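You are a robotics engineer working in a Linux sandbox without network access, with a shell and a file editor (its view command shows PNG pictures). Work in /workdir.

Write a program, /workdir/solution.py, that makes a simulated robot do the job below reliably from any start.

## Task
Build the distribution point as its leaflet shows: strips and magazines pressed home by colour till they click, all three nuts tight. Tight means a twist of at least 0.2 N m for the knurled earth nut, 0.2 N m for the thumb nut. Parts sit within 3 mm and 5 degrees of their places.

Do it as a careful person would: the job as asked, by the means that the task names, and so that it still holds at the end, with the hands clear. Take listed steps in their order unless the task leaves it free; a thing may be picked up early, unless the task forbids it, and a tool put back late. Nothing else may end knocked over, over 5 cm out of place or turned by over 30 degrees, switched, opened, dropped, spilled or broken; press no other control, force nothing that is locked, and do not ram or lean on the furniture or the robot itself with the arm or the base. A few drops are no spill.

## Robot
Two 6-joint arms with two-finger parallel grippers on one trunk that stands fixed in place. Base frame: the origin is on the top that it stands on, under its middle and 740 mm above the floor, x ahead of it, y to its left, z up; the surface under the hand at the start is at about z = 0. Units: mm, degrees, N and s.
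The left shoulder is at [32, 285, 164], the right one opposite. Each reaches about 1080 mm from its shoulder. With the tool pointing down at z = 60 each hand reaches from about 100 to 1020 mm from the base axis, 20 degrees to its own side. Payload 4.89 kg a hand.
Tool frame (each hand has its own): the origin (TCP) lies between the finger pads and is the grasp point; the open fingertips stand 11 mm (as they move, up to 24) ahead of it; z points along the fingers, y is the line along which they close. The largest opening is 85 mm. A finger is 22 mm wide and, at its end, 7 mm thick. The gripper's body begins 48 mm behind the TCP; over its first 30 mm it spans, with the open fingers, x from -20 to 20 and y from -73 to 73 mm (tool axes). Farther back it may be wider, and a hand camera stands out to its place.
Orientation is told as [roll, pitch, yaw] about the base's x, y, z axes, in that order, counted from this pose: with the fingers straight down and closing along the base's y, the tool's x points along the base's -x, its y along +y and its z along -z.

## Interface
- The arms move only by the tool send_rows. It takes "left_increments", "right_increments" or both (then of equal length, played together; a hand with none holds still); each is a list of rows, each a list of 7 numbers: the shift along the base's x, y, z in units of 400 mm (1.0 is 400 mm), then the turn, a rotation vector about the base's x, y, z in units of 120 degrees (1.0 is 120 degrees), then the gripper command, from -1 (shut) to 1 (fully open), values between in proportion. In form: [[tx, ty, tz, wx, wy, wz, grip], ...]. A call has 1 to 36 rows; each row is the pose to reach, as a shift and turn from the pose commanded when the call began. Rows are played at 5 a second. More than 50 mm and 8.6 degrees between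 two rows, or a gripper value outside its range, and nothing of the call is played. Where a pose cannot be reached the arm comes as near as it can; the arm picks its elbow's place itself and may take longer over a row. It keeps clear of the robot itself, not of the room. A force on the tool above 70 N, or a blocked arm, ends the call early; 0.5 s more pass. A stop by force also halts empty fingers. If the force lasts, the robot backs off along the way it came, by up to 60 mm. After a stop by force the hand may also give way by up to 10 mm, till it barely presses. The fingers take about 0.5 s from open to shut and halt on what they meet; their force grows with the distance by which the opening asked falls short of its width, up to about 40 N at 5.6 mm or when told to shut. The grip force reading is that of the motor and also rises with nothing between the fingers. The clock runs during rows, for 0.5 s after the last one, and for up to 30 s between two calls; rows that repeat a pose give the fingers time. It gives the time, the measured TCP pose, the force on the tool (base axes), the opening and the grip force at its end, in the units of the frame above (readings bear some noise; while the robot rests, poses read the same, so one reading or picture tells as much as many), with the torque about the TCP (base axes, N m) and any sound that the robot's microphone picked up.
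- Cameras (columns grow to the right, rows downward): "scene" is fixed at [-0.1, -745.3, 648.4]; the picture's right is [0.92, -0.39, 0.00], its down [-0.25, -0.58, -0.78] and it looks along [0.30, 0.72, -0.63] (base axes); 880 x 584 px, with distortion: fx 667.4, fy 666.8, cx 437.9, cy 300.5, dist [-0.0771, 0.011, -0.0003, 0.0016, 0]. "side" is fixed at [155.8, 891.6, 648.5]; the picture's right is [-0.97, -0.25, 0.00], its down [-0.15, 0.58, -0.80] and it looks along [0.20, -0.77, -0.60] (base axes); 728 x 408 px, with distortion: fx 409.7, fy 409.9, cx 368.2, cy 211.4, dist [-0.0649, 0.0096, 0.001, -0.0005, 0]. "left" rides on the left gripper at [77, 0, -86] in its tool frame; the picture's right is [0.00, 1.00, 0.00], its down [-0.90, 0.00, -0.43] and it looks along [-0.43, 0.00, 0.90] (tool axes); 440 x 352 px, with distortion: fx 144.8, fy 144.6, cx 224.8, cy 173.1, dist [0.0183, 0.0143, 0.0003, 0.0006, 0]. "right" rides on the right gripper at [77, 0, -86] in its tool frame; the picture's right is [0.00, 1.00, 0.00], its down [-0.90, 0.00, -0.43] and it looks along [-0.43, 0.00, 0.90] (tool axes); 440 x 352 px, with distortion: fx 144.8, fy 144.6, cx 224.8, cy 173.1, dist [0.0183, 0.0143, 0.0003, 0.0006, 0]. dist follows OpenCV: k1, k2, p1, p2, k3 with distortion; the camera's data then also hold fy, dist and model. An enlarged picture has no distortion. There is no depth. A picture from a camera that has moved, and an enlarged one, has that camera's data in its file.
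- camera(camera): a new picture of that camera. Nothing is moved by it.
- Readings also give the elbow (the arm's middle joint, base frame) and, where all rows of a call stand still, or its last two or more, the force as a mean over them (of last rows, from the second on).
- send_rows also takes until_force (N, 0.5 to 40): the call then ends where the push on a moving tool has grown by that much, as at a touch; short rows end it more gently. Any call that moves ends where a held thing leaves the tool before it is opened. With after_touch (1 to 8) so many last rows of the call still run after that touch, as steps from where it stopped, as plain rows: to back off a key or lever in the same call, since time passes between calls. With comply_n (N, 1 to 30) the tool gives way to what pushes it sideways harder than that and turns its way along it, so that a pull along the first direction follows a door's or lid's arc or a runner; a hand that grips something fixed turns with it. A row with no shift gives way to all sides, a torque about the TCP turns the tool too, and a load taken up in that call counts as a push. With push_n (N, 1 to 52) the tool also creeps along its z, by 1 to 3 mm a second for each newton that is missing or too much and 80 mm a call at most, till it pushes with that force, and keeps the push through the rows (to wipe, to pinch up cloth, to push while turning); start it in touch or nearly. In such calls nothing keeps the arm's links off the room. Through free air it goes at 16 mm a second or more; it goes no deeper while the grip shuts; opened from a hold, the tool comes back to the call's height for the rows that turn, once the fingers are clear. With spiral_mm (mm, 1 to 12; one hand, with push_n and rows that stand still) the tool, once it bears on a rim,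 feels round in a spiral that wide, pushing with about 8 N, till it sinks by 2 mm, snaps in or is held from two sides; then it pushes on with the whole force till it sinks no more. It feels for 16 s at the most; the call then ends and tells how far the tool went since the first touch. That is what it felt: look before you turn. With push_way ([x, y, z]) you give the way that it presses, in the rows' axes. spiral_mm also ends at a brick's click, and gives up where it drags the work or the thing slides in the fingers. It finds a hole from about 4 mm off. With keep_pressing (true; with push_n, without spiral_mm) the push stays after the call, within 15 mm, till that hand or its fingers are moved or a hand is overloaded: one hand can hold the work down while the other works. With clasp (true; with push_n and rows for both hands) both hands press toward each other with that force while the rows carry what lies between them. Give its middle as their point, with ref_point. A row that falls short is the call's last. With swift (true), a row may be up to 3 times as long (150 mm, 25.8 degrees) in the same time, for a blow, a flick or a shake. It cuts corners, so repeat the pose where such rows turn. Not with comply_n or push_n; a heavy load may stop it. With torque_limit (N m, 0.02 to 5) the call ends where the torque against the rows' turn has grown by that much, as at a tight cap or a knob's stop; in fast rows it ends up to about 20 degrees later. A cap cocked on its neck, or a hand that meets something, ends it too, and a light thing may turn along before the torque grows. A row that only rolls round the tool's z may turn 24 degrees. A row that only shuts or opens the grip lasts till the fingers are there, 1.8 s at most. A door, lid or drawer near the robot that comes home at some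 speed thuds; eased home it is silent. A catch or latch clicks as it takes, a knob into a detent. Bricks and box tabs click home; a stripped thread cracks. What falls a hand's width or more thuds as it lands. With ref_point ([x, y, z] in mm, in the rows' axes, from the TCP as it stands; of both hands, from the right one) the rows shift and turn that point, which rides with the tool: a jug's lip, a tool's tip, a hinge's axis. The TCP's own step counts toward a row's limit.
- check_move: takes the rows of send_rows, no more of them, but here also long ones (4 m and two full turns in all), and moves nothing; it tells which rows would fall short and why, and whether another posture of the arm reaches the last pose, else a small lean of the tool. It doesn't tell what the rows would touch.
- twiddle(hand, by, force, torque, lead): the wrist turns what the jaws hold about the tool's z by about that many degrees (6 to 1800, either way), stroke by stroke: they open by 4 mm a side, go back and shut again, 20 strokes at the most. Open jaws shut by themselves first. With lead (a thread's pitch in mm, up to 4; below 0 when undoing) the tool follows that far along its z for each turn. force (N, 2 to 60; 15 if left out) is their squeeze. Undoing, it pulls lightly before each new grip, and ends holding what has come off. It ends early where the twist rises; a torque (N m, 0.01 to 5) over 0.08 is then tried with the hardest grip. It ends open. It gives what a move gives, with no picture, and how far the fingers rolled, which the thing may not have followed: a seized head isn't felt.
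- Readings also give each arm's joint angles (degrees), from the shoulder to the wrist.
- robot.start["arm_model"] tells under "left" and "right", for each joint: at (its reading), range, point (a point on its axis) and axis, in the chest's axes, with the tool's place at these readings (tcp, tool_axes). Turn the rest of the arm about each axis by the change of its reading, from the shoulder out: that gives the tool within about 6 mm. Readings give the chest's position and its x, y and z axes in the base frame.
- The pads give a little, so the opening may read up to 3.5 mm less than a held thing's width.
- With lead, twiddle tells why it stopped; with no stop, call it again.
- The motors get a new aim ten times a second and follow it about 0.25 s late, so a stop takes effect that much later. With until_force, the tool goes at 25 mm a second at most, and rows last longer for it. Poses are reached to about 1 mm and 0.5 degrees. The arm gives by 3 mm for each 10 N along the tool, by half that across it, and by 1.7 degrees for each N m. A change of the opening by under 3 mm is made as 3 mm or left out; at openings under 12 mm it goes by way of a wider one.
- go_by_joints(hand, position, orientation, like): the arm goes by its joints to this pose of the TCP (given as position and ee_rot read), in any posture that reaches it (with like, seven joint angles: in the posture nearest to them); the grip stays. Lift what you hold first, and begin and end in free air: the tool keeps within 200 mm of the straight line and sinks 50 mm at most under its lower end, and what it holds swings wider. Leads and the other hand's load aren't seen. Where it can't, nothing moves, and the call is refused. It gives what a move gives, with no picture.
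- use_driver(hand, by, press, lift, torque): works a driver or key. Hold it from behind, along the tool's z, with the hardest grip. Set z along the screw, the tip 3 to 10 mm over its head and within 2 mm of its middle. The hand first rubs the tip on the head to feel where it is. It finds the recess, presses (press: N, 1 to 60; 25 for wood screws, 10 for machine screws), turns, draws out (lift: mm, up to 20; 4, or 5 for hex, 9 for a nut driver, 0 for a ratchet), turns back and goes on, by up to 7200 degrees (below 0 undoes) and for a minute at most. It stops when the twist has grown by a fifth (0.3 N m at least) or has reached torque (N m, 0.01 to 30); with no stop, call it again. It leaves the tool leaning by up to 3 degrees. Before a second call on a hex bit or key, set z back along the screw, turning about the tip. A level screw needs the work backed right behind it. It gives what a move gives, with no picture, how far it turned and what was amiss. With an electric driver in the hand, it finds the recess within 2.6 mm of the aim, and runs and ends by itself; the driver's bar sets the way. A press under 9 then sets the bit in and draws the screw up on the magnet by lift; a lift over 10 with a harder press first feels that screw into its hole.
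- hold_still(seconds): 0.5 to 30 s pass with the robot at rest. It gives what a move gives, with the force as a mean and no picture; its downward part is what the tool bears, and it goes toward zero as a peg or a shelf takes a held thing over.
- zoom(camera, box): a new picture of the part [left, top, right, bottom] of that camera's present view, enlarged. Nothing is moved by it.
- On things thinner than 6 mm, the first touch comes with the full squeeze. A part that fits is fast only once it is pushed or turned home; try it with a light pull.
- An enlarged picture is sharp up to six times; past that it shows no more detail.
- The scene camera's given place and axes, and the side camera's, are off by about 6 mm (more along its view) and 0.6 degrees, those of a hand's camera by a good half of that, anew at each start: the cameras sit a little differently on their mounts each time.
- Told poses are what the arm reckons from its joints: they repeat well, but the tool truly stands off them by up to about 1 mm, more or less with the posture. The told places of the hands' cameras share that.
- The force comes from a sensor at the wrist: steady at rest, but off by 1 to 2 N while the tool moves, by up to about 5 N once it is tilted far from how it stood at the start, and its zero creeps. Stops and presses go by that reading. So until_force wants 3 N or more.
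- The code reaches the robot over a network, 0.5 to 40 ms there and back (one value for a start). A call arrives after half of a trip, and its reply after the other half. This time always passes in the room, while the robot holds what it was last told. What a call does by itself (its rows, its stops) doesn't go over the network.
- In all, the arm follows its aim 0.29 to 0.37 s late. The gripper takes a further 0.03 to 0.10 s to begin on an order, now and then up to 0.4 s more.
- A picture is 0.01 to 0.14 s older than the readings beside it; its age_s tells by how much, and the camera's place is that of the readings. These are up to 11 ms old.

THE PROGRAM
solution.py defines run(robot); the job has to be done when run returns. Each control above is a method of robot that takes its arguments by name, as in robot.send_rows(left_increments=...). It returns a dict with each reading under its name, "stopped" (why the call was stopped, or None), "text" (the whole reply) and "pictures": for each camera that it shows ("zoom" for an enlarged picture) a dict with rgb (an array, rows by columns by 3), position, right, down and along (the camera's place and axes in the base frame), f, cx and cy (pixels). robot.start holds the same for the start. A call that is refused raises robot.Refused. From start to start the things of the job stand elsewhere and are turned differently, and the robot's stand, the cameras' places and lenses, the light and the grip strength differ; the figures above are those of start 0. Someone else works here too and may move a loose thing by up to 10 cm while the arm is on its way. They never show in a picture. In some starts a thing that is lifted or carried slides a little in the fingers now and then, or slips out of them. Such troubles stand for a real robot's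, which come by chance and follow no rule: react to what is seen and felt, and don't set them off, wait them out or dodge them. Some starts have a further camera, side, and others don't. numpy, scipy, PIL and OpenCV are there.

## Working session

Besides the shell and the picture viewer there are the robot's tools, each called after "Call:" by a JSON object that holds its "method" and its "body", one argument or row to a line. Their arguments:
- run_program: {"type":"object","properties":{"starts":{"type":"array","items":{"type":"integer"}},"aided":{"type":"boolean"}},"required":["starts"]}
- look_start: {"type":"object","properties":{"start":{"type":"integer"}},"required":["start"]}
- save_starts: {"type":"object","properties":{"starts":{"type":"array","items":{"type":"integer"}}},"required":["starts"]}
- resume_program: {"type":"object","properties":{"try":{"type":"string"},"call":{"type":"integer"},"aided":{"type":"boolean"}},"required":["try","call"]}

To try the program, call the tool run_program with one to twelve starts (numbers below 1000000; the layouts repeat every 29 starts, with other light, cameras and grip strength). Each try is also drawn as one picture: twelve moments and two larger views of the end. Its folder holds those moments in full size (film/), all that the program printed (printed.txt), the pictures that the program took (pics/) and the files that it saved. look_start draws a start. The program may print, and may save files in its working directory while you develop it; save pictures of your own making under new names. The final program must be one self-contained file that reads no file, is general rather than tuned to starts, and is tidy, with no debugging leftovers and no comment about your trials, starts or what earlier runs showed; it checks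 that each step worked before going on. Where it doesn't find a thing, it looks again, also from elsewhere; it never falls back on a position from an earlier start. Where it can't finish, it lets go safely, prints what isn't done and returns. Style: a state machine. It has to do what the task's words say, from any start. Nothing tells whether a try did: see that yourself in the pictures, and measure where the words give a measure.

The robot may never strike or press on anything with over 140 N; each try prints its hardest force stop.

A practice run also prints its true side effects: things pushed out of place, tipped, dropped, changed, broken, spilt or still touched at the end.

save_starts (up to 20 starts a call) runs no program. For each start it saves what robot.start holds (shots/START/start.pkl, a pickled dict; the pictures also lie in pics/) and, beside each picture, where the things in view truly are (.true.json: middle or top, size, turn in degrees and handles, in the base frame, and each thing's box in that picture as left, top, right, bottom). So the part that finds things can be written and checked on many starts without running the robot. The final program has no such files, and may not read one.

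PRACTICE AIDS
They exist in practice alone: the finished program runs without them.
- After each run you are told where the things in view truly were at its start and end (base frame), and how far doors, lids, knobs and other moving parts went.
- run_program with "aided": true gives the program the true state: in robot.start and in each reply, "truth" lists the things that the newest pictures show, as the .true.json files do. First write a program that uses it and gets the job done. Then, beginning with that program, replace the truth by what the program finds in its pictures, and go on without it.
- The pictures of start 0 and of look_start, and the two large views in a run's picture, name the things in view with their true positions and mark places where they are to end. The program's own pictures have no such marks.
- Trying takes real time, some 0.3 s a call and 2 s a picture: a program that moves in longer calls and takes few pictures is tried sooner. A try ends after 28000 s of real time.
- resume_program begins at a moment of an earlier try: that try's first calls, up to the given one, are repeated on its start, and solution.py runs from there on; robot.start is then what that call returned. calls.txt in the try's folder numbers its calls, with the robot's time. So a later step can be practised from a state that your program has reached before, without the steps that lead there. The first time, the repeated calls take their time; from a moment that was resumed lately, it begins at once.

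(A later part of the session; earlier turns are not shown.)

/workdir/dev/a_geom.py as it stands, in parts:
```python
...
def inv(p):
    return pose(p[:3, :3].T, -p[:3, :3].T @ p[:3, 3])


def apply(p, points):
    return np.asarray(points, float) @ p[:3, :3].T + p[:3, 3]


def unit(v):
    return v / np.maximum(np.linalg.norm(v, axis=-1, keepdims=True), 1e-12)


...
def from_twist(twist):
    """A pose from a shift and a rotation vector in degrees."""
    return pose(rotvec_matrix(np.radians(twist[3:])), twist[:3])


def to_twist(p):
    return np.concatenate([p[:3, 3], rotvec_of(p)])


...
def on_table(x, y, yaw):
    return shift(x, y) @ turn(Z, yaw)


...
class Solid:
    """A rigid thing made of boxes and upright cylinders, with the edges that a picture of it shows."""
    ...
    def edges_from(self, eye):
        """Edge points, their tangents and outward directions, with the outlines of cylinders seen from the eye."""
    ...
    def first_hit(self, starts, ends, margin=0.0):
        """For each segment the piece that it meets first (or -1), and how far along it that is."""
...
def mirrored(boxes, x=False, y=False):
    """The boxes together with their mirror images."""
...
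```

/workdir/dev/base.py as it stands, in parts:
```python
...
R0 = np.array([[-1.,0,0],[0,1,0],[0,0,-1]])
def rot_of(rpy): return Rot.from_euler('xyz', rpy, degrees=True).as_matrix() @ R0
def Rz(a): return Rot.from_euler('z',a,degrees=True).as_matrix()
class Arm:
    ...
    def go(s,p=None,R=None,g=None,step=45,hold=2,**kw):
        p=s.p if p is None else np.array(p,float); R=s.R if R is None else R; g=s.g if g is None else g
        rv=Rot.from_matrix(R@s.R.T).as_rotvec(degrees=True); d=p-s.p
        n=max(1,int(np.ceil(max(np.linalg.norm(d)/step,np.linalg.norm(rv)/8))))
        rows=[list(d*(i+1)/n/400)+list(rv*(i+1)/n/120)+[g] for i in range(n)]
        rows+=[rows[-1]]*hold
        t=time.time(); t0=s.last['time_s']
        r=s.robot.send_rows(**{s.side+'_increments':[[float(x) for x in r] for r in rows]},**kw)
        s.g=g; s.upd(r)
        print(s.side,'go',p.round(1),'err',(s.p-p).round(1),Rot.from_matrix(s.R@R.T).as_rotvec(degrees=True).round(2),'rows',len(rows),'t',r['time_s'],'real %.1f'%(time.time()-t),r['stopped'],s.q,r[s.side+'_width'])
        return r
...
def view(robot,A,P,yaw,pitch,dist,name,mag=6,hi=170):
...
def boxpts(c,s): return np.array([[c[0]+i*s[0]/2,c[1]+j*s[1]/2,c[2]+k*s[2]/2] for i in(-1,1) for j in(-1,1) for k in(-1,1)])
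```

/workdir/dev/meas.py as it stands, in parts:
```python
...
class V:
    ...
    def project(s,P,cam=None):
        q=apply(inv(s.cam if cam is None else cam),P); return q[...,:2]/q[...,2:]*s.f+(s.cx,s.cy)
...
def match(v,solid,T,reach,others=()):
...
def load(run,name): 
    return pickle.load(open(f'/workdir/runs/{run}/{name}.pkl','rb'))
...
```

View /workdir/pics/a.png

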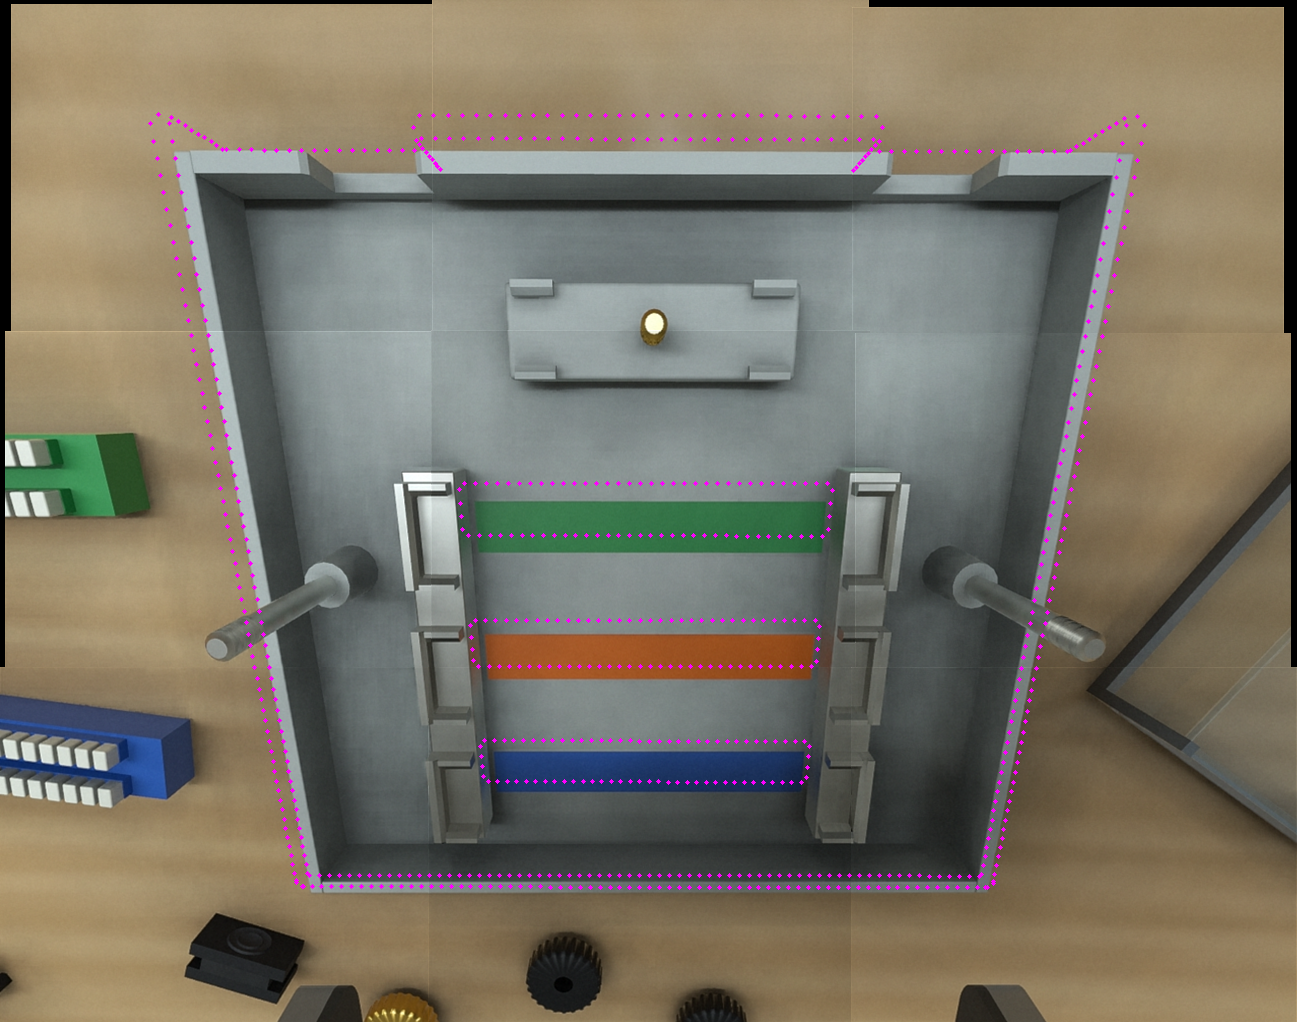

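```bash
cd /workdir/dev; cat >> meas.py <<'E'
from scipy.spatial import cKDTree
def ba(groups,build,params,T,mount,reaches,free=None,fit_mount=True,pose_sigma=(5,5,.01,.01,.01,5),view_sigma=(0.4,0.05),others=(),verbose=True,off=None):
    """groups: list of lists of V (tiles of one stance). params: dict."""
    params=dict(params); free=list(params) if free is None else free
    G=len(groups); off=np.zeros((G,6)) if off is None else off; mount=np.array(mount,float); T0=T.copy(); tw=np.zeros(6)
    for reach in reaches:
        S=build(**params); Sd=[build(**{**params,k:params[k]+0.02}) for k in free]
        T=T0@from_twist(tw)
        rows=[];res=[];wt=[]
        n=len(free)+12+6*G
        for g,vs in enumerate(groups):
            for v in vs: v.cam=v.told@from_twist(mount)@from_twist(off[g])
            eye=apply(inv(T),vs[0].cam[:3,3]); trees=[]
            for s in Sd:
                p,d,_=s.edges_from(eye); trees.append((cKDTree(np.c_[p,np.abs(d)*5]),p,d))
            for v in vs:
                P,D,U,N,B=match(v,S,T,reach,others)
                if len(P)==0: continue
                f=lambda P,T,cam:(v.project(apply(T,P),cam)*N).sum(1)
                b=f(P,T,v.cam); J=np.zeros((len(P),n))
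                for i,(tr,p,d) in enumerate(trees):
                    e=np.full((len(P),3),9.)
                    _,jj=tr.query(np.c_[P,np.abs(D)*5],k=4)
                    for j in jj.T:
                        e1=p[j]-P; e1-=D*(e1*D).sum(1,keepdims=True)
                        better=np.linalg.norm(e1,axis=1)<np.linalg.norm(e,axis=1); e[better]=e1[better]
                    e[np.linalg.norm(e,axis=1)>0.1]=0
                    J[:,i]=(f(P+e,T,v.cam)-b)/0.02
                k=len(free)
                for i in range(6):
                    e=from_twist(np.eye(6)[i]*0.01)
                    J[:,k+i]=(f(P,T@e,v.cam)-b)/0.01
                    J[:,k+6+i]=J[:,k+12+6*g+i]=(f(P,T,v.cam@e)-b)/0.01
                rows.append(J);res.append((U*N).sum(1)-b);wt.append(np.minimum(B/12,1))
        J=np.vstack(rows);r=np.concatenate(res);w0=np.concatenate(wt)
        sig=np.r_[[3]*len(free),pose_sigma,([5]*3+[1]*3 if fit_mount else [1e-5]*6),([view_sigma[0]]*3+[view_sigma[1]]*3)*G]
        cur=np.r_[np.zeros(len(free)),tw,mount*fit_mount,off.ravel()]
        x=np.zeros(n)
        for c in np.geomspace(reach,max(0.5,reach/6),8):
            e=r-J@x; w=w0/(1+(e/c)**2)**2/(c*c)*0.3
            A=J.T@(J*w[:,None])+np.diag(1/sig**2); x=np.linalg.solve(A,J.T@(w*r)-cur/sig**2)
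        for i,k in enumerate(free): params[k]+=x[i]
        k=len(free); tw+=x[k:k+6]; mount+=x[k+6:k+12]; off=off+x[k+12:].reshape(G,6)
        e=r-J@x
    T=T0@from_twist(tw)
    for g,vs in enumerate(groups):
        for v in vs: v.cam=v.told@from_twist(mount)@from_twist(off[g])
    if verbose:
        sd=np.sqrt(np.diag(np.linalg.inv(A)))
        print('n',len(r),'median px',np.median(np.abs(e)).round(3),'inliers',(np.abs(e)<0.7).mean().round(2))
        print(' '.join(f'{k}={params[k]:.2f}'+(f'({sd[i]:.1f})' if sd[i]>0.1 else '') for i,k in enumerate(free)))
        print('pose',to_twist(T).round(2),'mount',mount.round(3))
    return params,T,mount,off
def dots(v,S,T,img=None,r=1):
    im=v.rgb[:,:,::-1].copy() if img is None else img
    eye=apply(inv(T),v.cam[:3,3]); P,D,O=S.edges_from(eye); vis=S.first_hit(P+0.1*O+0.1*unit(eye-P),eye)[0]<0
    for u in v.project(apply(T,P[vis])): cv2.circle(im,(int(u[0]*16),int(u[1]*16)),int(r*16),(255,0,255),-1,cv2.LINE_AA,4)
    return im
E
cat > m3.py <<'E'
from meas import *
np.set_printoptions(suppress=True,linewidth=150)
ds=[load('006_start0','case%d'%i) for i in range(9)]
gs=[[V(t) for t in d['tiles']] for d in ds]
T=on_table(280,115,-90)
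def build0(floor,sl,sw,y0,pitch):
    b=[(-90,90,-80,85,0,floor,'g~')][:0]
    b+=[(-sl,sl,y0+i*pitch-sw,y0+i*pitch+sw,floor-.1,floor,'c%d'%i) for i in range(3)]
    b+=mirrored([(52,66,-26,78,0,26,'r~')],x=True)
    return Solid(b,spacing=3)
p=dict(floor=4,sl=50,sw=7,y0=-12,pitch=38)
p,T,m,off=ba([[V(d)] for d in ds],build0,p,T,np.zeros(6),[30,20,10,5,3],free=['sl','sw','y0','pitch'],pose_sigma=(.01,.01,.01,.01,.01,1))
def build(L,W,H,wall,floor,sl,sw,y0,pitch):
    b=mirrored([(L-wall,L,-W,W,0,H,'g')],x=True)+[(-L,L,W-wall,W,0,H,'g'),(-50,50,-W,-W+wall,0,H,'g'),(-L,L,-W,W,0,floor,'g')]
    b+=[(-sl,sl,y0+i*pitch-sw,y0+i*pitch+sw,floor-1,floor,'c%d'%i) for i in range(3)]
    b+=mirrored([(52,66,-26,78,0,26,'r~')],x=True)
    return Solid(b,spacing=3)
p.update(L=106,W=94,H=30,wall=4)
p,T,m,off=ba(gs,build,p,T,m,[8,6,4,3,2,2])
print(off.round(2))
pickle.dump((p,T,m,off),open('cal0.pkl','wb'))
v=V(ds[2]); v.cam=gs[2][0].cam
cv2.imwrite('../pics/a.png',dots(v,build(**p),T))
E
python3 m3.py
```

```text
n 3545 median px 0.124 inliers 0.95
sl=51.68(0.6) sw=6.89 y0=-11.87(0.2) pitch=37.38(0.4)
pose [280.   115.     0.     0.     0.   -89.99] mount [-2.789 -4.354 -1.375 -0.083  0.175  0.076]
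n 6875 median px 0.17 inliers 0.93
floor=4.48 sl=49.11 sw=6.62 y0=-11.24 pitch=35.87 L=99.98 W=88.71 H=29.44 wall=3.66
pose [279.84 114.37   0.     0.     0.   -90.03] mount [-2.753 -7.078  8.415 -0.001  0.138  0.121]
[[ 0.09  0.07 -0.1  -0.03  0.01 -0.01]
 [-0.07  0.11  0.01  0.05  0.01 -0.01]
 [-0.23 -0.13 -0.26 -0.01 -0.02 -0.01]
 [ 0.01  0.03  0.13  0.02  0.01  0.  ]
 [-0.07  0.13 -0.22  0.03 -0.02 -0.  ]
 [ 0.02 -0.21  1.34 -0.04  0.    0.01]
 [-0.16 -0.12 -0.43 -0.    0.01 -0.01]
 [ 0.16  0.03 -0.16 -0.01  0.01  0.  ]
 [ 0.23  0.05 -0.27 -0.01 -0.02  0.02]]
```

```bash
cd /workdir/dev; cat > m3.py <<'E'
from meas import *
np.set_printoptions(suppress=True,linewidth=150)
ds=[load('006_start0','case%d'%i) for i in range(9)]
gs=[[V(t) for t in d['tiles']] for d in ds]
T=on_table(280,115,-90)
def build(L,W,H,wall,floor,sl,sw,y0,pitch):
    b=mirrored([(L-wall,L,-W,W,0,H,'g')],x=True)+[(-L,L,W-wall,W,0,H,'g'),(-50,50,-W,-W+wall,0,H,'g'),(-L,L,-W,W,0,floor,'g')]
    b+=[(-sl,sl,y0+i*pitch-sw,y0+i*pitch+sw,floor-1,floor,'c%d'%i) for i in range(3)]
    b+=mirrored([(52,66,-26,78,0,26,'r~')],x=True)
    return Solid(b,spacing=3)
p=dict(floor=4,sl=52,sw=7,y0=-12,pitch=38,L=106,W=94,H=30,wall=4)
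m=[-2.789,-4.354,-5,-0.083,0.175,0.076]
p,T,m,off=ba(gs,build,p,T,m,[8,6,4,3,2,2],free=[k for k in p if k not in 'LW'],pose_sigma=(1,1,1,.1,.1,1))
print(off.round(2))
p,T,m,off=ba(gs,build,p,T,m,[2,2],free=[k for k in p if k not in 'L'],pose_sigma=(1,1,1,.1,.1,1),off=off)
pickle.dump((p,T,m,off),open('cal0.pkl','wb'))
E
python3 m3.py
```

```text
n 6883 median px 0.16 inliers 0.9
floor=0.46 sl=52.00(3.0) sw=7.02 y0=-11.97 pitch=38.06 H=27.18 wall=3.89
pose [279.82 114.39   3.     0.     0.03 -90.05] mount [-2.897 -3.303 -5.737 -0.037  0.131  0.149]
[[ 0.07  0.03  0.02 -0.01  0.01 -0.  ]
 [-0.11 -0.35 -0.41  0.02  0.03  0.02]
 [-0.09  0.06 -0.07  0.02 -0.02 -0.02]
 [-0.01  0.02  0.37  0.01  0.02  0.  ]
 [-0.08  0.01  0.09  0.01 -0.01  0.01]
 [ 0.03  0.26 -0.05 -0.05  0.01  0.  ]
 [-0.11 -0.12 -0.06  0.   -0.01 -0.02]
 [ 0.11  0.03  0.09  0.01 -0.   -0.  ]
 [ 0.17  0.04 -0.02 -0.   -0.02  0.01]]
n 6886 median px 0.158 inliers 0.9
floor=0.45 sl=52.00(3.0) sw=7.02 y0=-11.97 pitch=38.06 W=93.98 H=27.16 wall=3.89
pose [279.82 114.36   3.35   0.     0.03 -90.05] mount [-2.929 -3.144 -5.97  -0.04   0.136  0.148]
```

```bash
cd /workdir/dev; cat > m4.py <<'E'
from meas import *
np.set_printoptions(suppress=True,linewidth=150)
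ds=[load('006_start0','case%d'%i) for i in range(9)]
p,T,m,off=pickle.load(open('cal0.pkl','rb')); T[2,3]=0
vs=[V(d) for d in ds]
for v,o in zip(vs,off): v.cam=v.told@from_twist(m)@from_twist(o)
def plane(v,o,a,b,ra,rb,res=0.1):
    A=np.arange(*ra,res);B=np.arange(rb[1],rb[0],-res); ga,gb=np.meshgrid(A,B)
    P=np.array(o)+ga[...,None]*np.array(a)+gb[...,None]*np.array(b)
    u=v.project(apply(T,P)).astype(np.float32)
    im=cv2.remap(v.rgb[:,:,::-1],u[...,0],u[...,1],cv2.INTER_CUBIC)
    lo,hi=np.percentile(im,[1,99.5]); im=np.clip((im-lo)/(hi-lo)*255,0,255).astype(np.uint8)
    for t in range(int(np.ceil(ra[0])),int(ra[1])):
        x=int((t-ra[0])/res); cv2.line(im,(x,0),(x,10 if t%5==0 else 4),(0,0,255))
        if t%10==0: cv2.putText(im,str(t),(x-8,22),0,0.4,(0,0,255))
    for t in range(int(np.ceil(rb[0])),int(rb[1])):
        y=int((rb[1]-t)/res); cv2.line(im,(0,y),(10 if t%5==0 else 4,y),(0,0,255))
        if t%10==0: cv2.putText(im,str(t),(12,y+4),0,0.4,(0,0,255))
    return im
def grid(ims,cols):
    h=max(i.shape[0] for i in ims);w=max(i.shape[1] for i in ims)
    ims=[cv2.copyMakeBorder(i,0,h-i.shape[0]+4,0,w-i.shape[1]+4,0) for i in ims]
    while len(ims)%cols: ims.append(ims[0]*0)
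    return np.vstack([np.hstack(ims[i:i+cols]) for i in range(0,len(ims),cols)])
if __name__=='__main__':
    for i,v in enumerate(vs): print(i,apply(inv(T),v.cam[:3,3]).round())
    ims=[plane(vs[7],(0,0,26),X,Y,(-80,-35),(-32,8)),plane(vs[3],(0,0,26),X,Y,(35,80),(-32,8)),plane(vs[4],(-52,0,0),Y,Z,(-35,10),(0,40)),
     plane(vs[1],(0,-94,0),X,Z,(40,85),(-5,35)),plane(vs[0],(0,0,20),X,Y,(-5,40),(-80,-40)),plane(vs[4],(0,0,0),Y,Z,(-82,-38),(10,50))]
    cv2.imwrite('../pics/a.png',grid(ims,3))
E
python3 m4.py
```

```text
0 [  4. -43. 268.]
1 [   2. -180.  197.]
2 [126. -71. 226.]
3 [ 42.   3. 268.]
4 [179.   4. 198.]
5 [  2. 122. 274.]
6 [-179.   -3.  198.]
7 [-44.  -4. 268.]
8 [-33.  28. 268.]
```

View /workdir/pics/a.png

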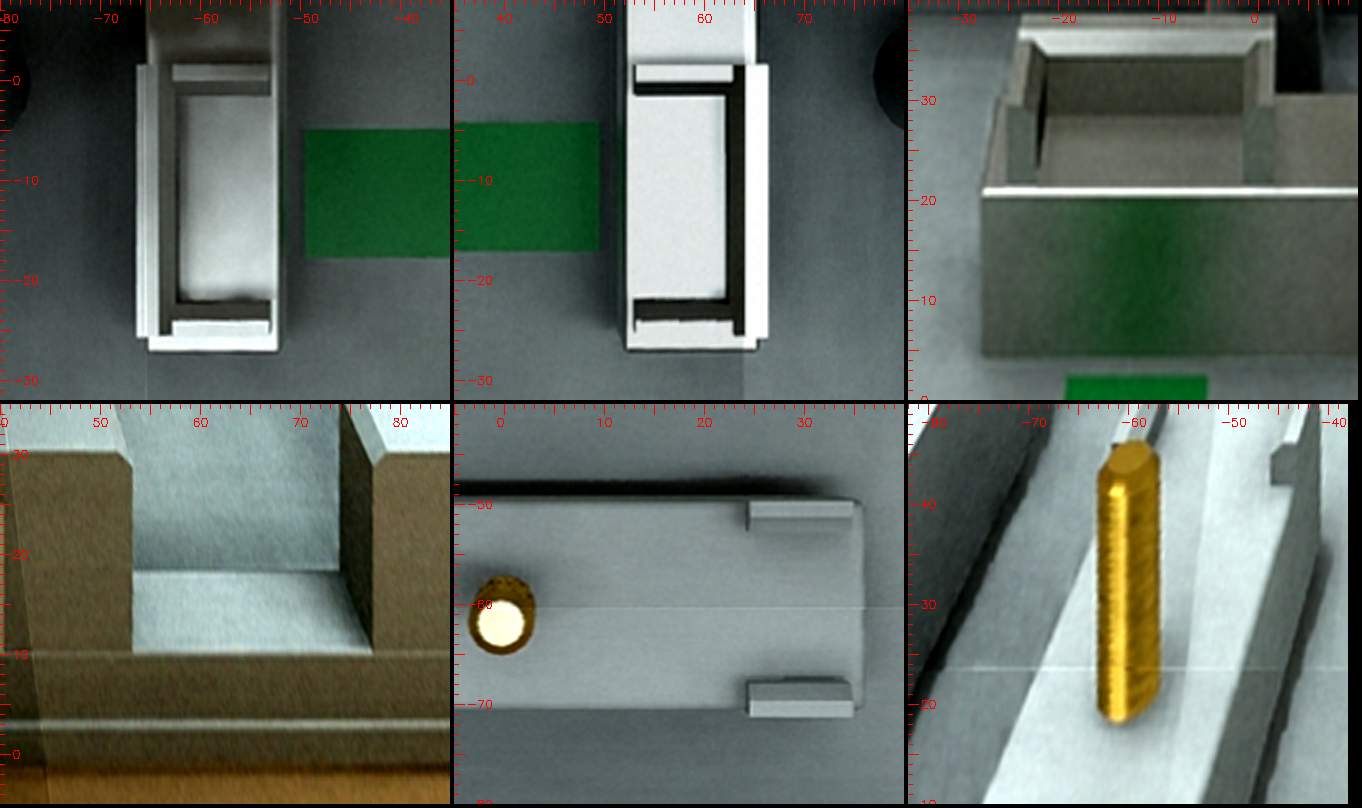

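```bash
cd /workdir/dev; cat > m5.py <<'E'
from meas import *
np.set_printoptions(suppress=True,linewidth=150)
ds=[load('006_start0','case%d'%i) for i in range(9)]
gs=[[V(t) for t in d['tiles']] for d in ds]
p,T,m,off=pickle.load(open('cal0.pkl','rb')); T[2,3]=0
def build(L,W,H,wall,floor,sl,sw,y0,pitch,s0,s1,sz,r0,r1,ry0,ry1,rz,px,pr,pz,bx,bz,ex,ew,ez,ey,er,etop,pk,pkz,pe):
    b=mirrored([(L-wall,L,-W,W,0,H,'g'),(s1,L,-W,-W+wall,0,H,'g')],x=True)+[(-L,L,W-wall,W,0,H,'g'),(-s0,s0,-W,-W+wall,0,H,'g'),(-L,L,-W,-W+wall,0,sz,'g'),(-L,L,-W,W,0,floor,'g')]
    b+=[(-sl,sl,y0+i*pitch-sw,y0+i*pitch+sw,floor-1,floor,'c%d'%i) for i in range(3)]
    b+=mirrored([(r0,r1,ry0,ry1,1,rz,'r')],x=True)
    for i in range(3):
        y=y0+i*pitch
        b+=mirrored([(53,63,y-pk,y-10.3,rz-1,pkz,'r'),(53,63,y+10.3,y+pk,rz-1,pkz,'r'),(62.3,pe,y-pk,y+pk,rz-1,pkz,'r')],x=True)
    b+=[(-ex,ex,ey-ew,ey+ew,1,ez,'g')]
    b+=mirrored([(24,34,ey+7.3,ey+10.3,10,25,'g~'),(24,34,ey-10.3,ey-7.3,10,25,'g~')],x=True)
    c=[(s*px,0,pr,20,pz,'s') for s in (1,-1)]+[(s*px,0,bx,1,bz,'g') for s in (1,-1)]+[(0,ey,er,10,etop,'b')]
    return Solid(b,c,spacing=2)
p=dict(L=106,W=94,H=30.5,wall=4,floor=3.8,sl=52,sw=7,y0=-12,pitch=38,s0=53,s1=77,sz=10,r0=53,r1=65,ry0=-27,ry1=79,rz=21,px=88,pr=3,pz=96.5,bx=6,bz=27,ex=36,ew=10.5,ez=20,ey=-60,er=3,etop=43,pk=13.4,pkz=29,pe=65.4)
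p,T,m,off=ba(gs,build,p,T,m,[6,4,3,2,2,2],free=[k for k in p if k not in 'LW'],pose_sigma=(1,1,.01,.1,.1,1),off=off)
pickle.dump((p,T,m,off),open('cal1.pkl','wb'))
v=V(ds[4]); v.cam=gs[4][0].cam
cv2.imwrite('../pics/a.png',dots(v,build(**p),T))
E
python3 m5.py
```

```text
n 20442 median px 0.203 inliers 0.85
H=31.17 wall=3.89 floor=4.66 sl=52.09 sw=7.02 y0=-11.98 pitch=38.03 s0=53.07 s1=77.01 sz=11.29 r0=52.35 r1=65.69 ry0=-27.64 ry1=80.14 rz=21.04 px=87.05 pr=2.86 pz=96.33 bx=5.99 bz=29.49 ex=35.81 ew=10.33 ez=20.76 ey=-60.06 er=2.97 etop=43.90 pk=13.46 pkz=29.47 pe=66.10
pose [279.84 114.33  -0.    -0.02   0.04 -90.  ] mount [-3.005 -2.621 -6.428 -0.009  0.165  0.097]
```

View /workdir/pics/a.png

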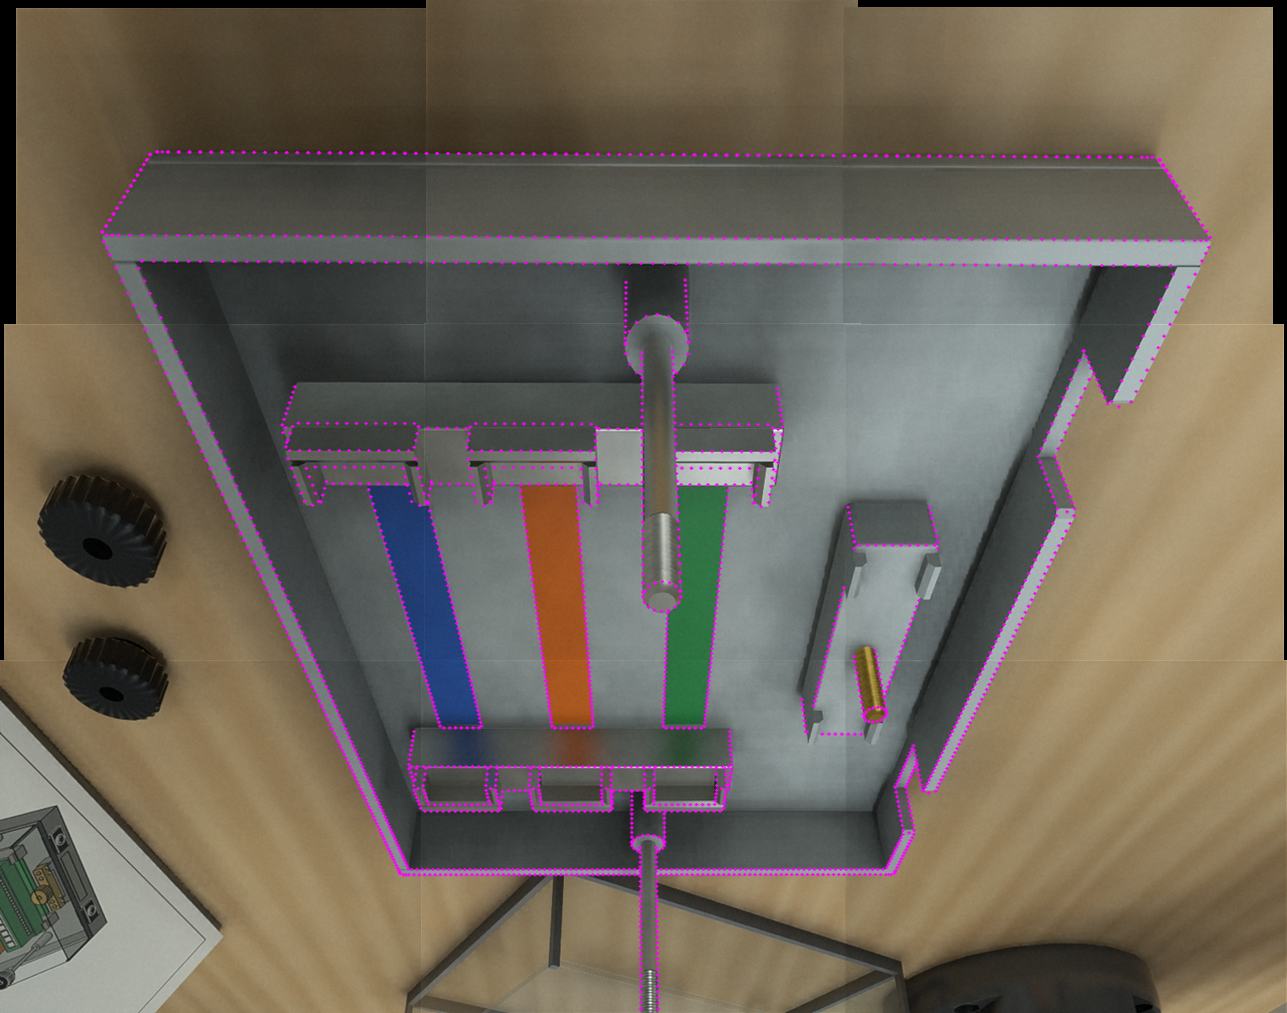

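```bash
cd /workdir; sed -i "s/^        print(s.side,'go'/        if VERB[0] or r['stopped'] or np.linalg.norm(s.p-p)>2: print(s.side,'go'/; s/^def rot_of/VERB=[False]\ndef rot_of/" dev/base.py; cat dev/base.py > solution.py; cat >> solution.py <<'E'
def obox(c,s,yaw): return np.array(c)+boxpts([0,0,0],s)@Rz(yaw).T
def run(robot):
    L=Arm(robot,'left'); A=Arm(robot,'right')
    L.go([420,391,330])
    for i,(yaw,pitch,d) in enumerate([(0,0,300),(57,-30,280),(-33,-35,280),(0,35,280),(-100,-30,280)]):
        view(robot,L,obox([280,391,30],[212,188,60],147),yaw,pitch,d,'cover%d'%i,hi=220,mag=4.5)
    L.go([400,500,330],rot_of([0,0,0]))
    C=boxpts([280,115,17],[190,214,34])
    A.go([400,-100,330])
    for i,(yaw,pitch,d) in enumerate([(0,0,400),(0,0,220),(90,-20,250),(-90,-20,250)]):
        view(robot,A,C,yaw,pitch,d,'case%d'%i,hi=200,mag=3)
    A.go([380,-100,200],rot_of([0,0,0]))
    for n,P,vs in [('strip',obox([329,-95,16],[124,20,32],-98),[(-8,0,170),(-8,-45,170),(82,-30,170)]),
                   ('nut',obox([440,50,8],[50,100,16],0),[(0,0,150),(60,-30,150),(-60,-50,150)]),
                   ('grom',obox([428,-139,10],[32,15,19],-69),[(21,10,135),(21,-50,140),(-69,-40,140)]),
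                   ('bar',obox([351,-311,6],[72,14,12],-60),[(30,0,140),(30,45,160),(-60,-10,140)]),
                   ('maglie',obox([250,-378,11],[116,28,22],160),[(70,10,160),(70,-20,170),(-20,30,190)]),
                   ('mag',obox([295,-198,14],[116,22,28],12),[(102,0,170),(102,-40,170),(12,0,170)]),
                   ('striplie',obox([124,-95,10],[124,32,20],31),[(121,0,170),(121,-30,170),(31,20,190)])]:
        for i,(yaw,pitch,d) in enumerate(vs):
            view(robot,A,P,yaw,pitch,d,n+str(i),hi=170)
    A.go([A.p[0],A.p[1],250]); A.go([400,-200,250],rot_of([0,0,0]))
    print(robot.check_move(right_increments=[[0,0,-0.5,0,0,0,1],[-0.6,-0.4,-0.5,0,0,0,1],[2,0,0,0,0,0,1]]))
    VERB[0]=True
    for d in [20,10,5,3,2,1,0.5]:
        for k in range(2): A.go(A.p+[0,0,-d],hold=1)
    for d in [3,1,0.5,0.25]:
        for k in range(2): A.go(A.p+[d,-d,0],hold=1)
    for k in range(2): A.go(A.p+[0,0,-20],step=5,hold=1)
E
```

```text
(no output)
```

Call:
{"method": "run_program", "body": {
  "starts": [0]
}}

```text
start 0: the program ran to its end; ended at 223 s after 234 calls; force stops 0; side effects: none; picture: runs/007_start0/film.png
truly, at the start (base frame, mm): distribution case middle [280.0, 115.0, 49.0], turned -90.0 degrees; cable grommet middle [413.0, -28.0, 10.0], turned -111.0 degrees; cable grommet middle [428.0, -139.0, 10.0], turned -69.0 degrees; earth bar middle [351.0, -311.0, 6.0], turned -60.0 degrees; case cover middle [280.0, 391.0, 38.0], turned 147.0 degrees; terminal strip middle [329.0, -95.0, 16.0], turned -98.0 degrees; arrester magazine middle [201.0, -259.0, 14.0], turned 9.0 degrees; terminal strip middle [124.0, -95.0, 10.0], turned 31.0 degrees; arrester magazine middle [295.0, -198.0, 14.0], turned 12.0 degrees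; terminal strip middle [254.0, -92.0, 16.0], turned -90.0 degrees; arrester magazine middle [250.0, -378.0, 11.0], turned 160.0 degrees; knurled earth nut middle [445.0, 23.0, 8.0], turned -93.0 degrees; thumb nut middle [445.0, 139.0, 8.0], turned 150.0 degrees; thumb nut middle [420.0, 85.0, 8.0], turned -108.0 degrees; distribution point leaflet middle [588.0, 117.0, 133.0], turned -90.0 degrees
truly, at the end (base frame, mm): distribution case middle [280.0, 115.0, 49.0], turned -90.0 degrees; cable grommet middle [413.0, -28.0, 10.0], turned -111.0 degrees; cable grommet middle [428.0, -139.0, 10.0], turned -69.0 degrees; earth bar middle [351.0, -311.0, 6.0], turned -60.0 degrees; case cover middle [280.0, 391.0, 38.0], turned 147.0 degrees; terminal strip middle [329.0, -95.0, 16.0], turned -98.0 degrees; arrester magazine middle [201.0, -259.0, 14.0], turned 9.0 degrees; terminal strip middle [124.0, -95.0, 10.0], turned 31.0 degrees; arrester magazine middle [295.0, -198.0, 14.0], turned 12.0 degrees; terminal strip middle [254.0, -92.0, 16.0], turned -90.0 degrees; arrester magazine middle [250.0, -378.0, 11.0], turned 160.0 degrees; knurled earth nut middle [445.0, 23.0, 8.0], turned -93.0 degrees; thumb nut middle [445.0, 139.0, 8.0], turned 150.0 degrees; thumb nut middle [420.0, 85.0, 8.0], turned -108.0 degrees; scrap tray middle [335.0, 635.0, 13.0], turned -93.0 degrees; distribution point leaflet middle [588.0, 117.0, 133.0], turned -90.0 degrees
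truly, parts that move: white kit box lid flap turns from 90 (shut) to 0 (open) degrees: 0 at the start, 0 to 0 on the way, 0 at the end; white kit box right lid wing turns from 90 (shut) to 0 (open) degrees: 0 at the start, 0 to 0 on the way, 0 at the end
 0.5] [0. 0. 0.] rows 2 t 203.4 real 2.8 None [13.6, -9.9, 0.0, 124.4, 114.2, 89.9, 13.4] 85.3
right go [ 400.4 -199.5  174.3] err [-0.1  0.1 -0.1] [0. 0. 0.] rows 2 t 204.5 real 1.8 None [13.6, -9.6, 0.0, 124.7, 114.8, 89.9, 13.4] 85.3
right go [ 400.3 -199.4  172.2] err [-0.4  0.1 -0.3] [0. 0. 0.] rows 2 t 205.6 real 1.9 None [13.6, -9.5, 0.0, 125.0, 115.1, 89.9, 13.4] 85.3
right go [ 399.9 -199.3  169.9] err [ 0.3 -0.1  0.2] [0. 0. 0.] rows 2 t 206.7 real 1.0 None [13.6, -9.3, 0.0, 125.2, 115.5, 89.9, 13.4] 85.3
right go [ 400.2 -199.4  169.1] err [-0.2 -0.1  0.1] [0. 0. 0.] rows 2 t 207.8 real 1.2 None [13.6, -9.3, 0.0, 125.3, 115.7, 89.9, 13.4] 85.3
right go [ 400.  -199.5  168.2] err [ 0.2  0.1 -0.4] [0. 0. 0.] rows 2 t 208.9 real 1.4 None [13.6, -9.2, 0.0, 125.4, 115.9, 89.9, 13.4] 85.3
right go [ 400.2 -199.4  167.3] err [0.  0.  0.6] [0. 0. 0.] rows 2 t 210.0 real 1.6 None [13.6, -9.2, 0.0, 125.4, 115.9, 89.9, 13.4] 85.3
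right go [ 400.2 -199.4  167.4] err [ 0.   0.1 -0.6] [0. 0. 0.] rows 2 t 211.1 real 1.4 None [13.6, -9.1, 0.0, 125.5, 116.1, 89.9, 13.4] 85.3
right go [ 403.2 -202.3  166.8] err [ 0.1 -0.3 -0.2] [0. 0. 0.] rows 2 t 212.2 real 1.3 None [13.0, -9.0, 0.0, 125.4, 116.1, 89.9, 12.8] 85.3
right go [ 406.3 -205.6  166.6] err [-0.1 -0.1  0. ] [0. 0. 0.] rows 2 t 213.2 real 1.3 None [12.5, -8.8, 0.0, 125.3, 116.1, 89.9, 12.3] 85.3
right go [ 407.2 -206.7  166.6] err [-0.1  0.7 -0.1] [0. 0. 0.] rows 2 t 214.3 real 2.0 None [12.4, -8.7, 0.0, 125.2, 116.2, 89.9, 12.2] 85.3
right go [ 408.1 -207.   166.5] err [-0.7 -0.3  0.1] [0. 0. 0.] rows 2 t 215.4 real 1.6 None [12.2, -8.8, 0.0, 125.3, 116.2, 89.9, 12.0] 85.3
right go [ 407.9 -207.8  166.6] err [ 0.7  0.2 -0.1] [0. 0. 0.] rows 2 t 216.5 real 1.1 None [12.1, -8.7, 0.0, 125.2, 116.2, 89.9, 11.9] 85.3
right go [ 409.1 -208.1  166.5] err [-0.2 -0.9  0. ] [0. 0. 0.] rows 2 t 217.6 real 0.9 None [11.9, -8.7, 0.0, 125.2, 116.2, 89.9, 11.7] 85.3
right go [ 409.2 -209.2  166.5] err [-0.2  0.2  0. ] [0. 0. 0.] rows 2 t 218.7 real 1.2 None [11.9, -8.7, 0.0, 125.2, 116.2, 89.9, 11.7] 85.3
right go [ 409.2 -209.2  166.5] err [-0.2  0.2  0. ] [0. 0. 0.] rows 2 t 219.8 real 1.5 None [11.9, -8.7, 0.0, 125.2, 116.2, 89.9, 11.7] 85.3
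right go [ 408.9 -209.   146.5] err [0.4 0.  0.5] [0. 0. 0.] rows 5 t 221.5 real 1.7 None [11.9, -7.1, 0.0, 127.2, 119.7, 89.9, 11.7] 85.3
right go [ 409.3 -209.   127. ] err [0.  0.1 0.2] [0. 0. 0.] rows 5 t 223.2 real 1.7 None [11.9, -5.3, 0.0, 129.0, 123.4, 89.9, 11.7] 85.3
```

```bash
cd /workdir; cut -c1-900 runs/007_start0/printed.txt | sed 's/rows.*None/ /' | head -14
```

```text
left go [212.1 435.1 220. ] err [ 22.9 -70.4  -0.2] [-0.93  3.7  64.07]   [-23.1, -85.0, 0.0, 148.8, 95.1, 93.4, 7.3] 85.3
left go [212.1 435.1 206.7] err [ 22.8 -70.4  13.1] [-0.05  0.09  0.1 ]   [-23.2, -85.0, 0.0, 148.8, 95.1, 93.4, 7.3] 85.3
right go [ 256.9 -359.   170. ] err [ 7.5 18.7 -0.3] [-12.97   4.42  -0.17]   [-25.8, -53.4, 0.0, 144.4, 90.6, 83.7, -95.7] 85.3
right go [ 256.9 -359.   106. ] err [ 7.4 18.7 63.7] [0.03 0.09 0.01]   [-25.7, -53.3, 0.0, 144.3, 90.6, 83.7, -95.6] 85.3
{'stopped': None, 'text': "right hand would fall short: row 2, 3 (row 2: the arm would meet the robot's body; short by 113.0 mm and 0.0 degrees; no clear posture reaches the last pose from here)", 'right hand would fall short': "row 2, 3 (row 2: the arm would meet the robot's body; short by 113.0 mm and 0.0 degrees; no clear posture reaches the last pose from here)", 'pictures': {}}
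right go [ 399.4 -199.5  230.3] err [ 0.3  0.1 -0.2] [0. 0. 0.]   [13.6, -12.8, 0.0, 118.4, 105.4, 89.9, 13.4] 85.3
right go [ 399.7 -199.4  210.1] err [ 0.1 -0.1  0. ] [0. 0. 0.]   [13.6, -11.9, 0.0, 120.8, 108.6, 89.9, 13.4] 85.3
right go [ 399.8 -199.5  200.1] err [ 0.1  0.  -0.5] [0. 0. 0.]   [13.6, -11.3, 0.0, 122.0, 110.4, 89.9, 13.4] 85.3
right go [ 399.9 -199.5  189.6] err [-0.1  0.   0.3] [0. 0. 0.]   [13.6, -10.7, 0.0, 123.0, 112.0, 89.9, 13.4] 85.3
right go [ 399.8 -199.5  184.9] err [ 0.3  0.  -0.1] [0. 0. 0.]   [13.6, -10.4, 0.0, 123.6, 112.9, 89.9, 13.4] 85.3
right go [ 400.1 -199.5  179.8] err [-0.1  0.2  0. ] [0. 0. 0.]   [13.6, -10.0, 0.0, 124.2, 113.8, 89.9, 13.4] 85.3
right go [ 400.  -199.3  176.8] err [ 0.4 -0.2  0.5] [0. 0. 0.]   [13.6, -9.9, 0.0, 124.4, 114.2, 89.9, 13.4] 85.3
right go [ 400.4 -199.5  174.3] err [-0.1  0.1 -0.1] [0. 0. 0.]   [13.6, -9.6, 0.0, 124.7, 114.8, 89.9, 13.4] 85.3
right go [ 400.3 -199.4  172.2] err [-0.4  0.1 -0.3] [0. 0. 0.]   [13.6, -9.5, 0.0, 125.0, 115.1, 89.9, 13.4] 85.3
```

```bash
cd /workdir/dev; cat > m6.py <<'E'
from meas import *
np.set_printoptions(suppress=True,linewidth=150)
src=open('m5.py').read(); exec(src[src.index('def build'):src.index('p=dict')])
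p,T,mL,off=pickle.load(open('cal1.pkl','rb'))
ds=[load('007_start0','case%d'%i) for i in range(4)]
gs=[[V(t) for t in d['tiles']] for d in ds]
q,T2,m,off=ba(gs,build,p,T,np.zeros(6),[14,12,10,8,6,4,3,2,2,2],free=[],pose_sigma=(1,1,1,.1,.1,1))
print(off.round(2))
pickle.dump(m,open('calR.pkl','wb'))
ims=[]
for n in ['nut1','nut2','grom0','grom1','grom2','strip1','maglie1','mag1','mag2','striplie1','strip2','maglie2']:
    im=cv2.imread(f'../runs/007_start0/{n}.png'); 
    d=load('007_start0',n); v=V(d); v.cam=v.told@from_twist(m)
    c={'nut':(440,50,8),'grom':(428,-139,10),'strip':(329,-95,16),'maglie':(250,-378,11),'mag':(295,-198,14),'striplie':(124,-95,10)}[n[:-1]]
    u=v.project(np.array(c,float)); r=110 if 'grom' in n else 300
    im=cv2.getRectSubPix(im,(2*r,int(1.5*r)),tuple(u)); im=cv2.resize(im,(480,360),interpolation=cv2.INTER_CUBIC)
    if n[:3] in('gro','nut'): im=(255*(im/255.)**0.5).astype(np.uint8)
    ims.append(im)
cv2.imwrite('../pics/a.png',np.vstack([np.hstack(ims[i:i+3]) for i in range(0,12,3)]))
E
python3 m6.py
```

```text
n 9066 median px 0.257 inliers 0.85

pose [279.83 114.84   0.24   0.02   0.09 -90.18] mount [ 0.456  2.128 -2.712  0.034  0.074  0.249]
[[ 0.08  0.17 -0.07 -0.02  0.01  0.01]
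 [-0.03  0.07  0.05  0.02 -0.01 -0.01]
 [ 0.08 -0.21  0.01  0.01 -0.03  0.02]
 [-0.12 -0.01 -0.01 -0.01  0.03 -0.02]]
```

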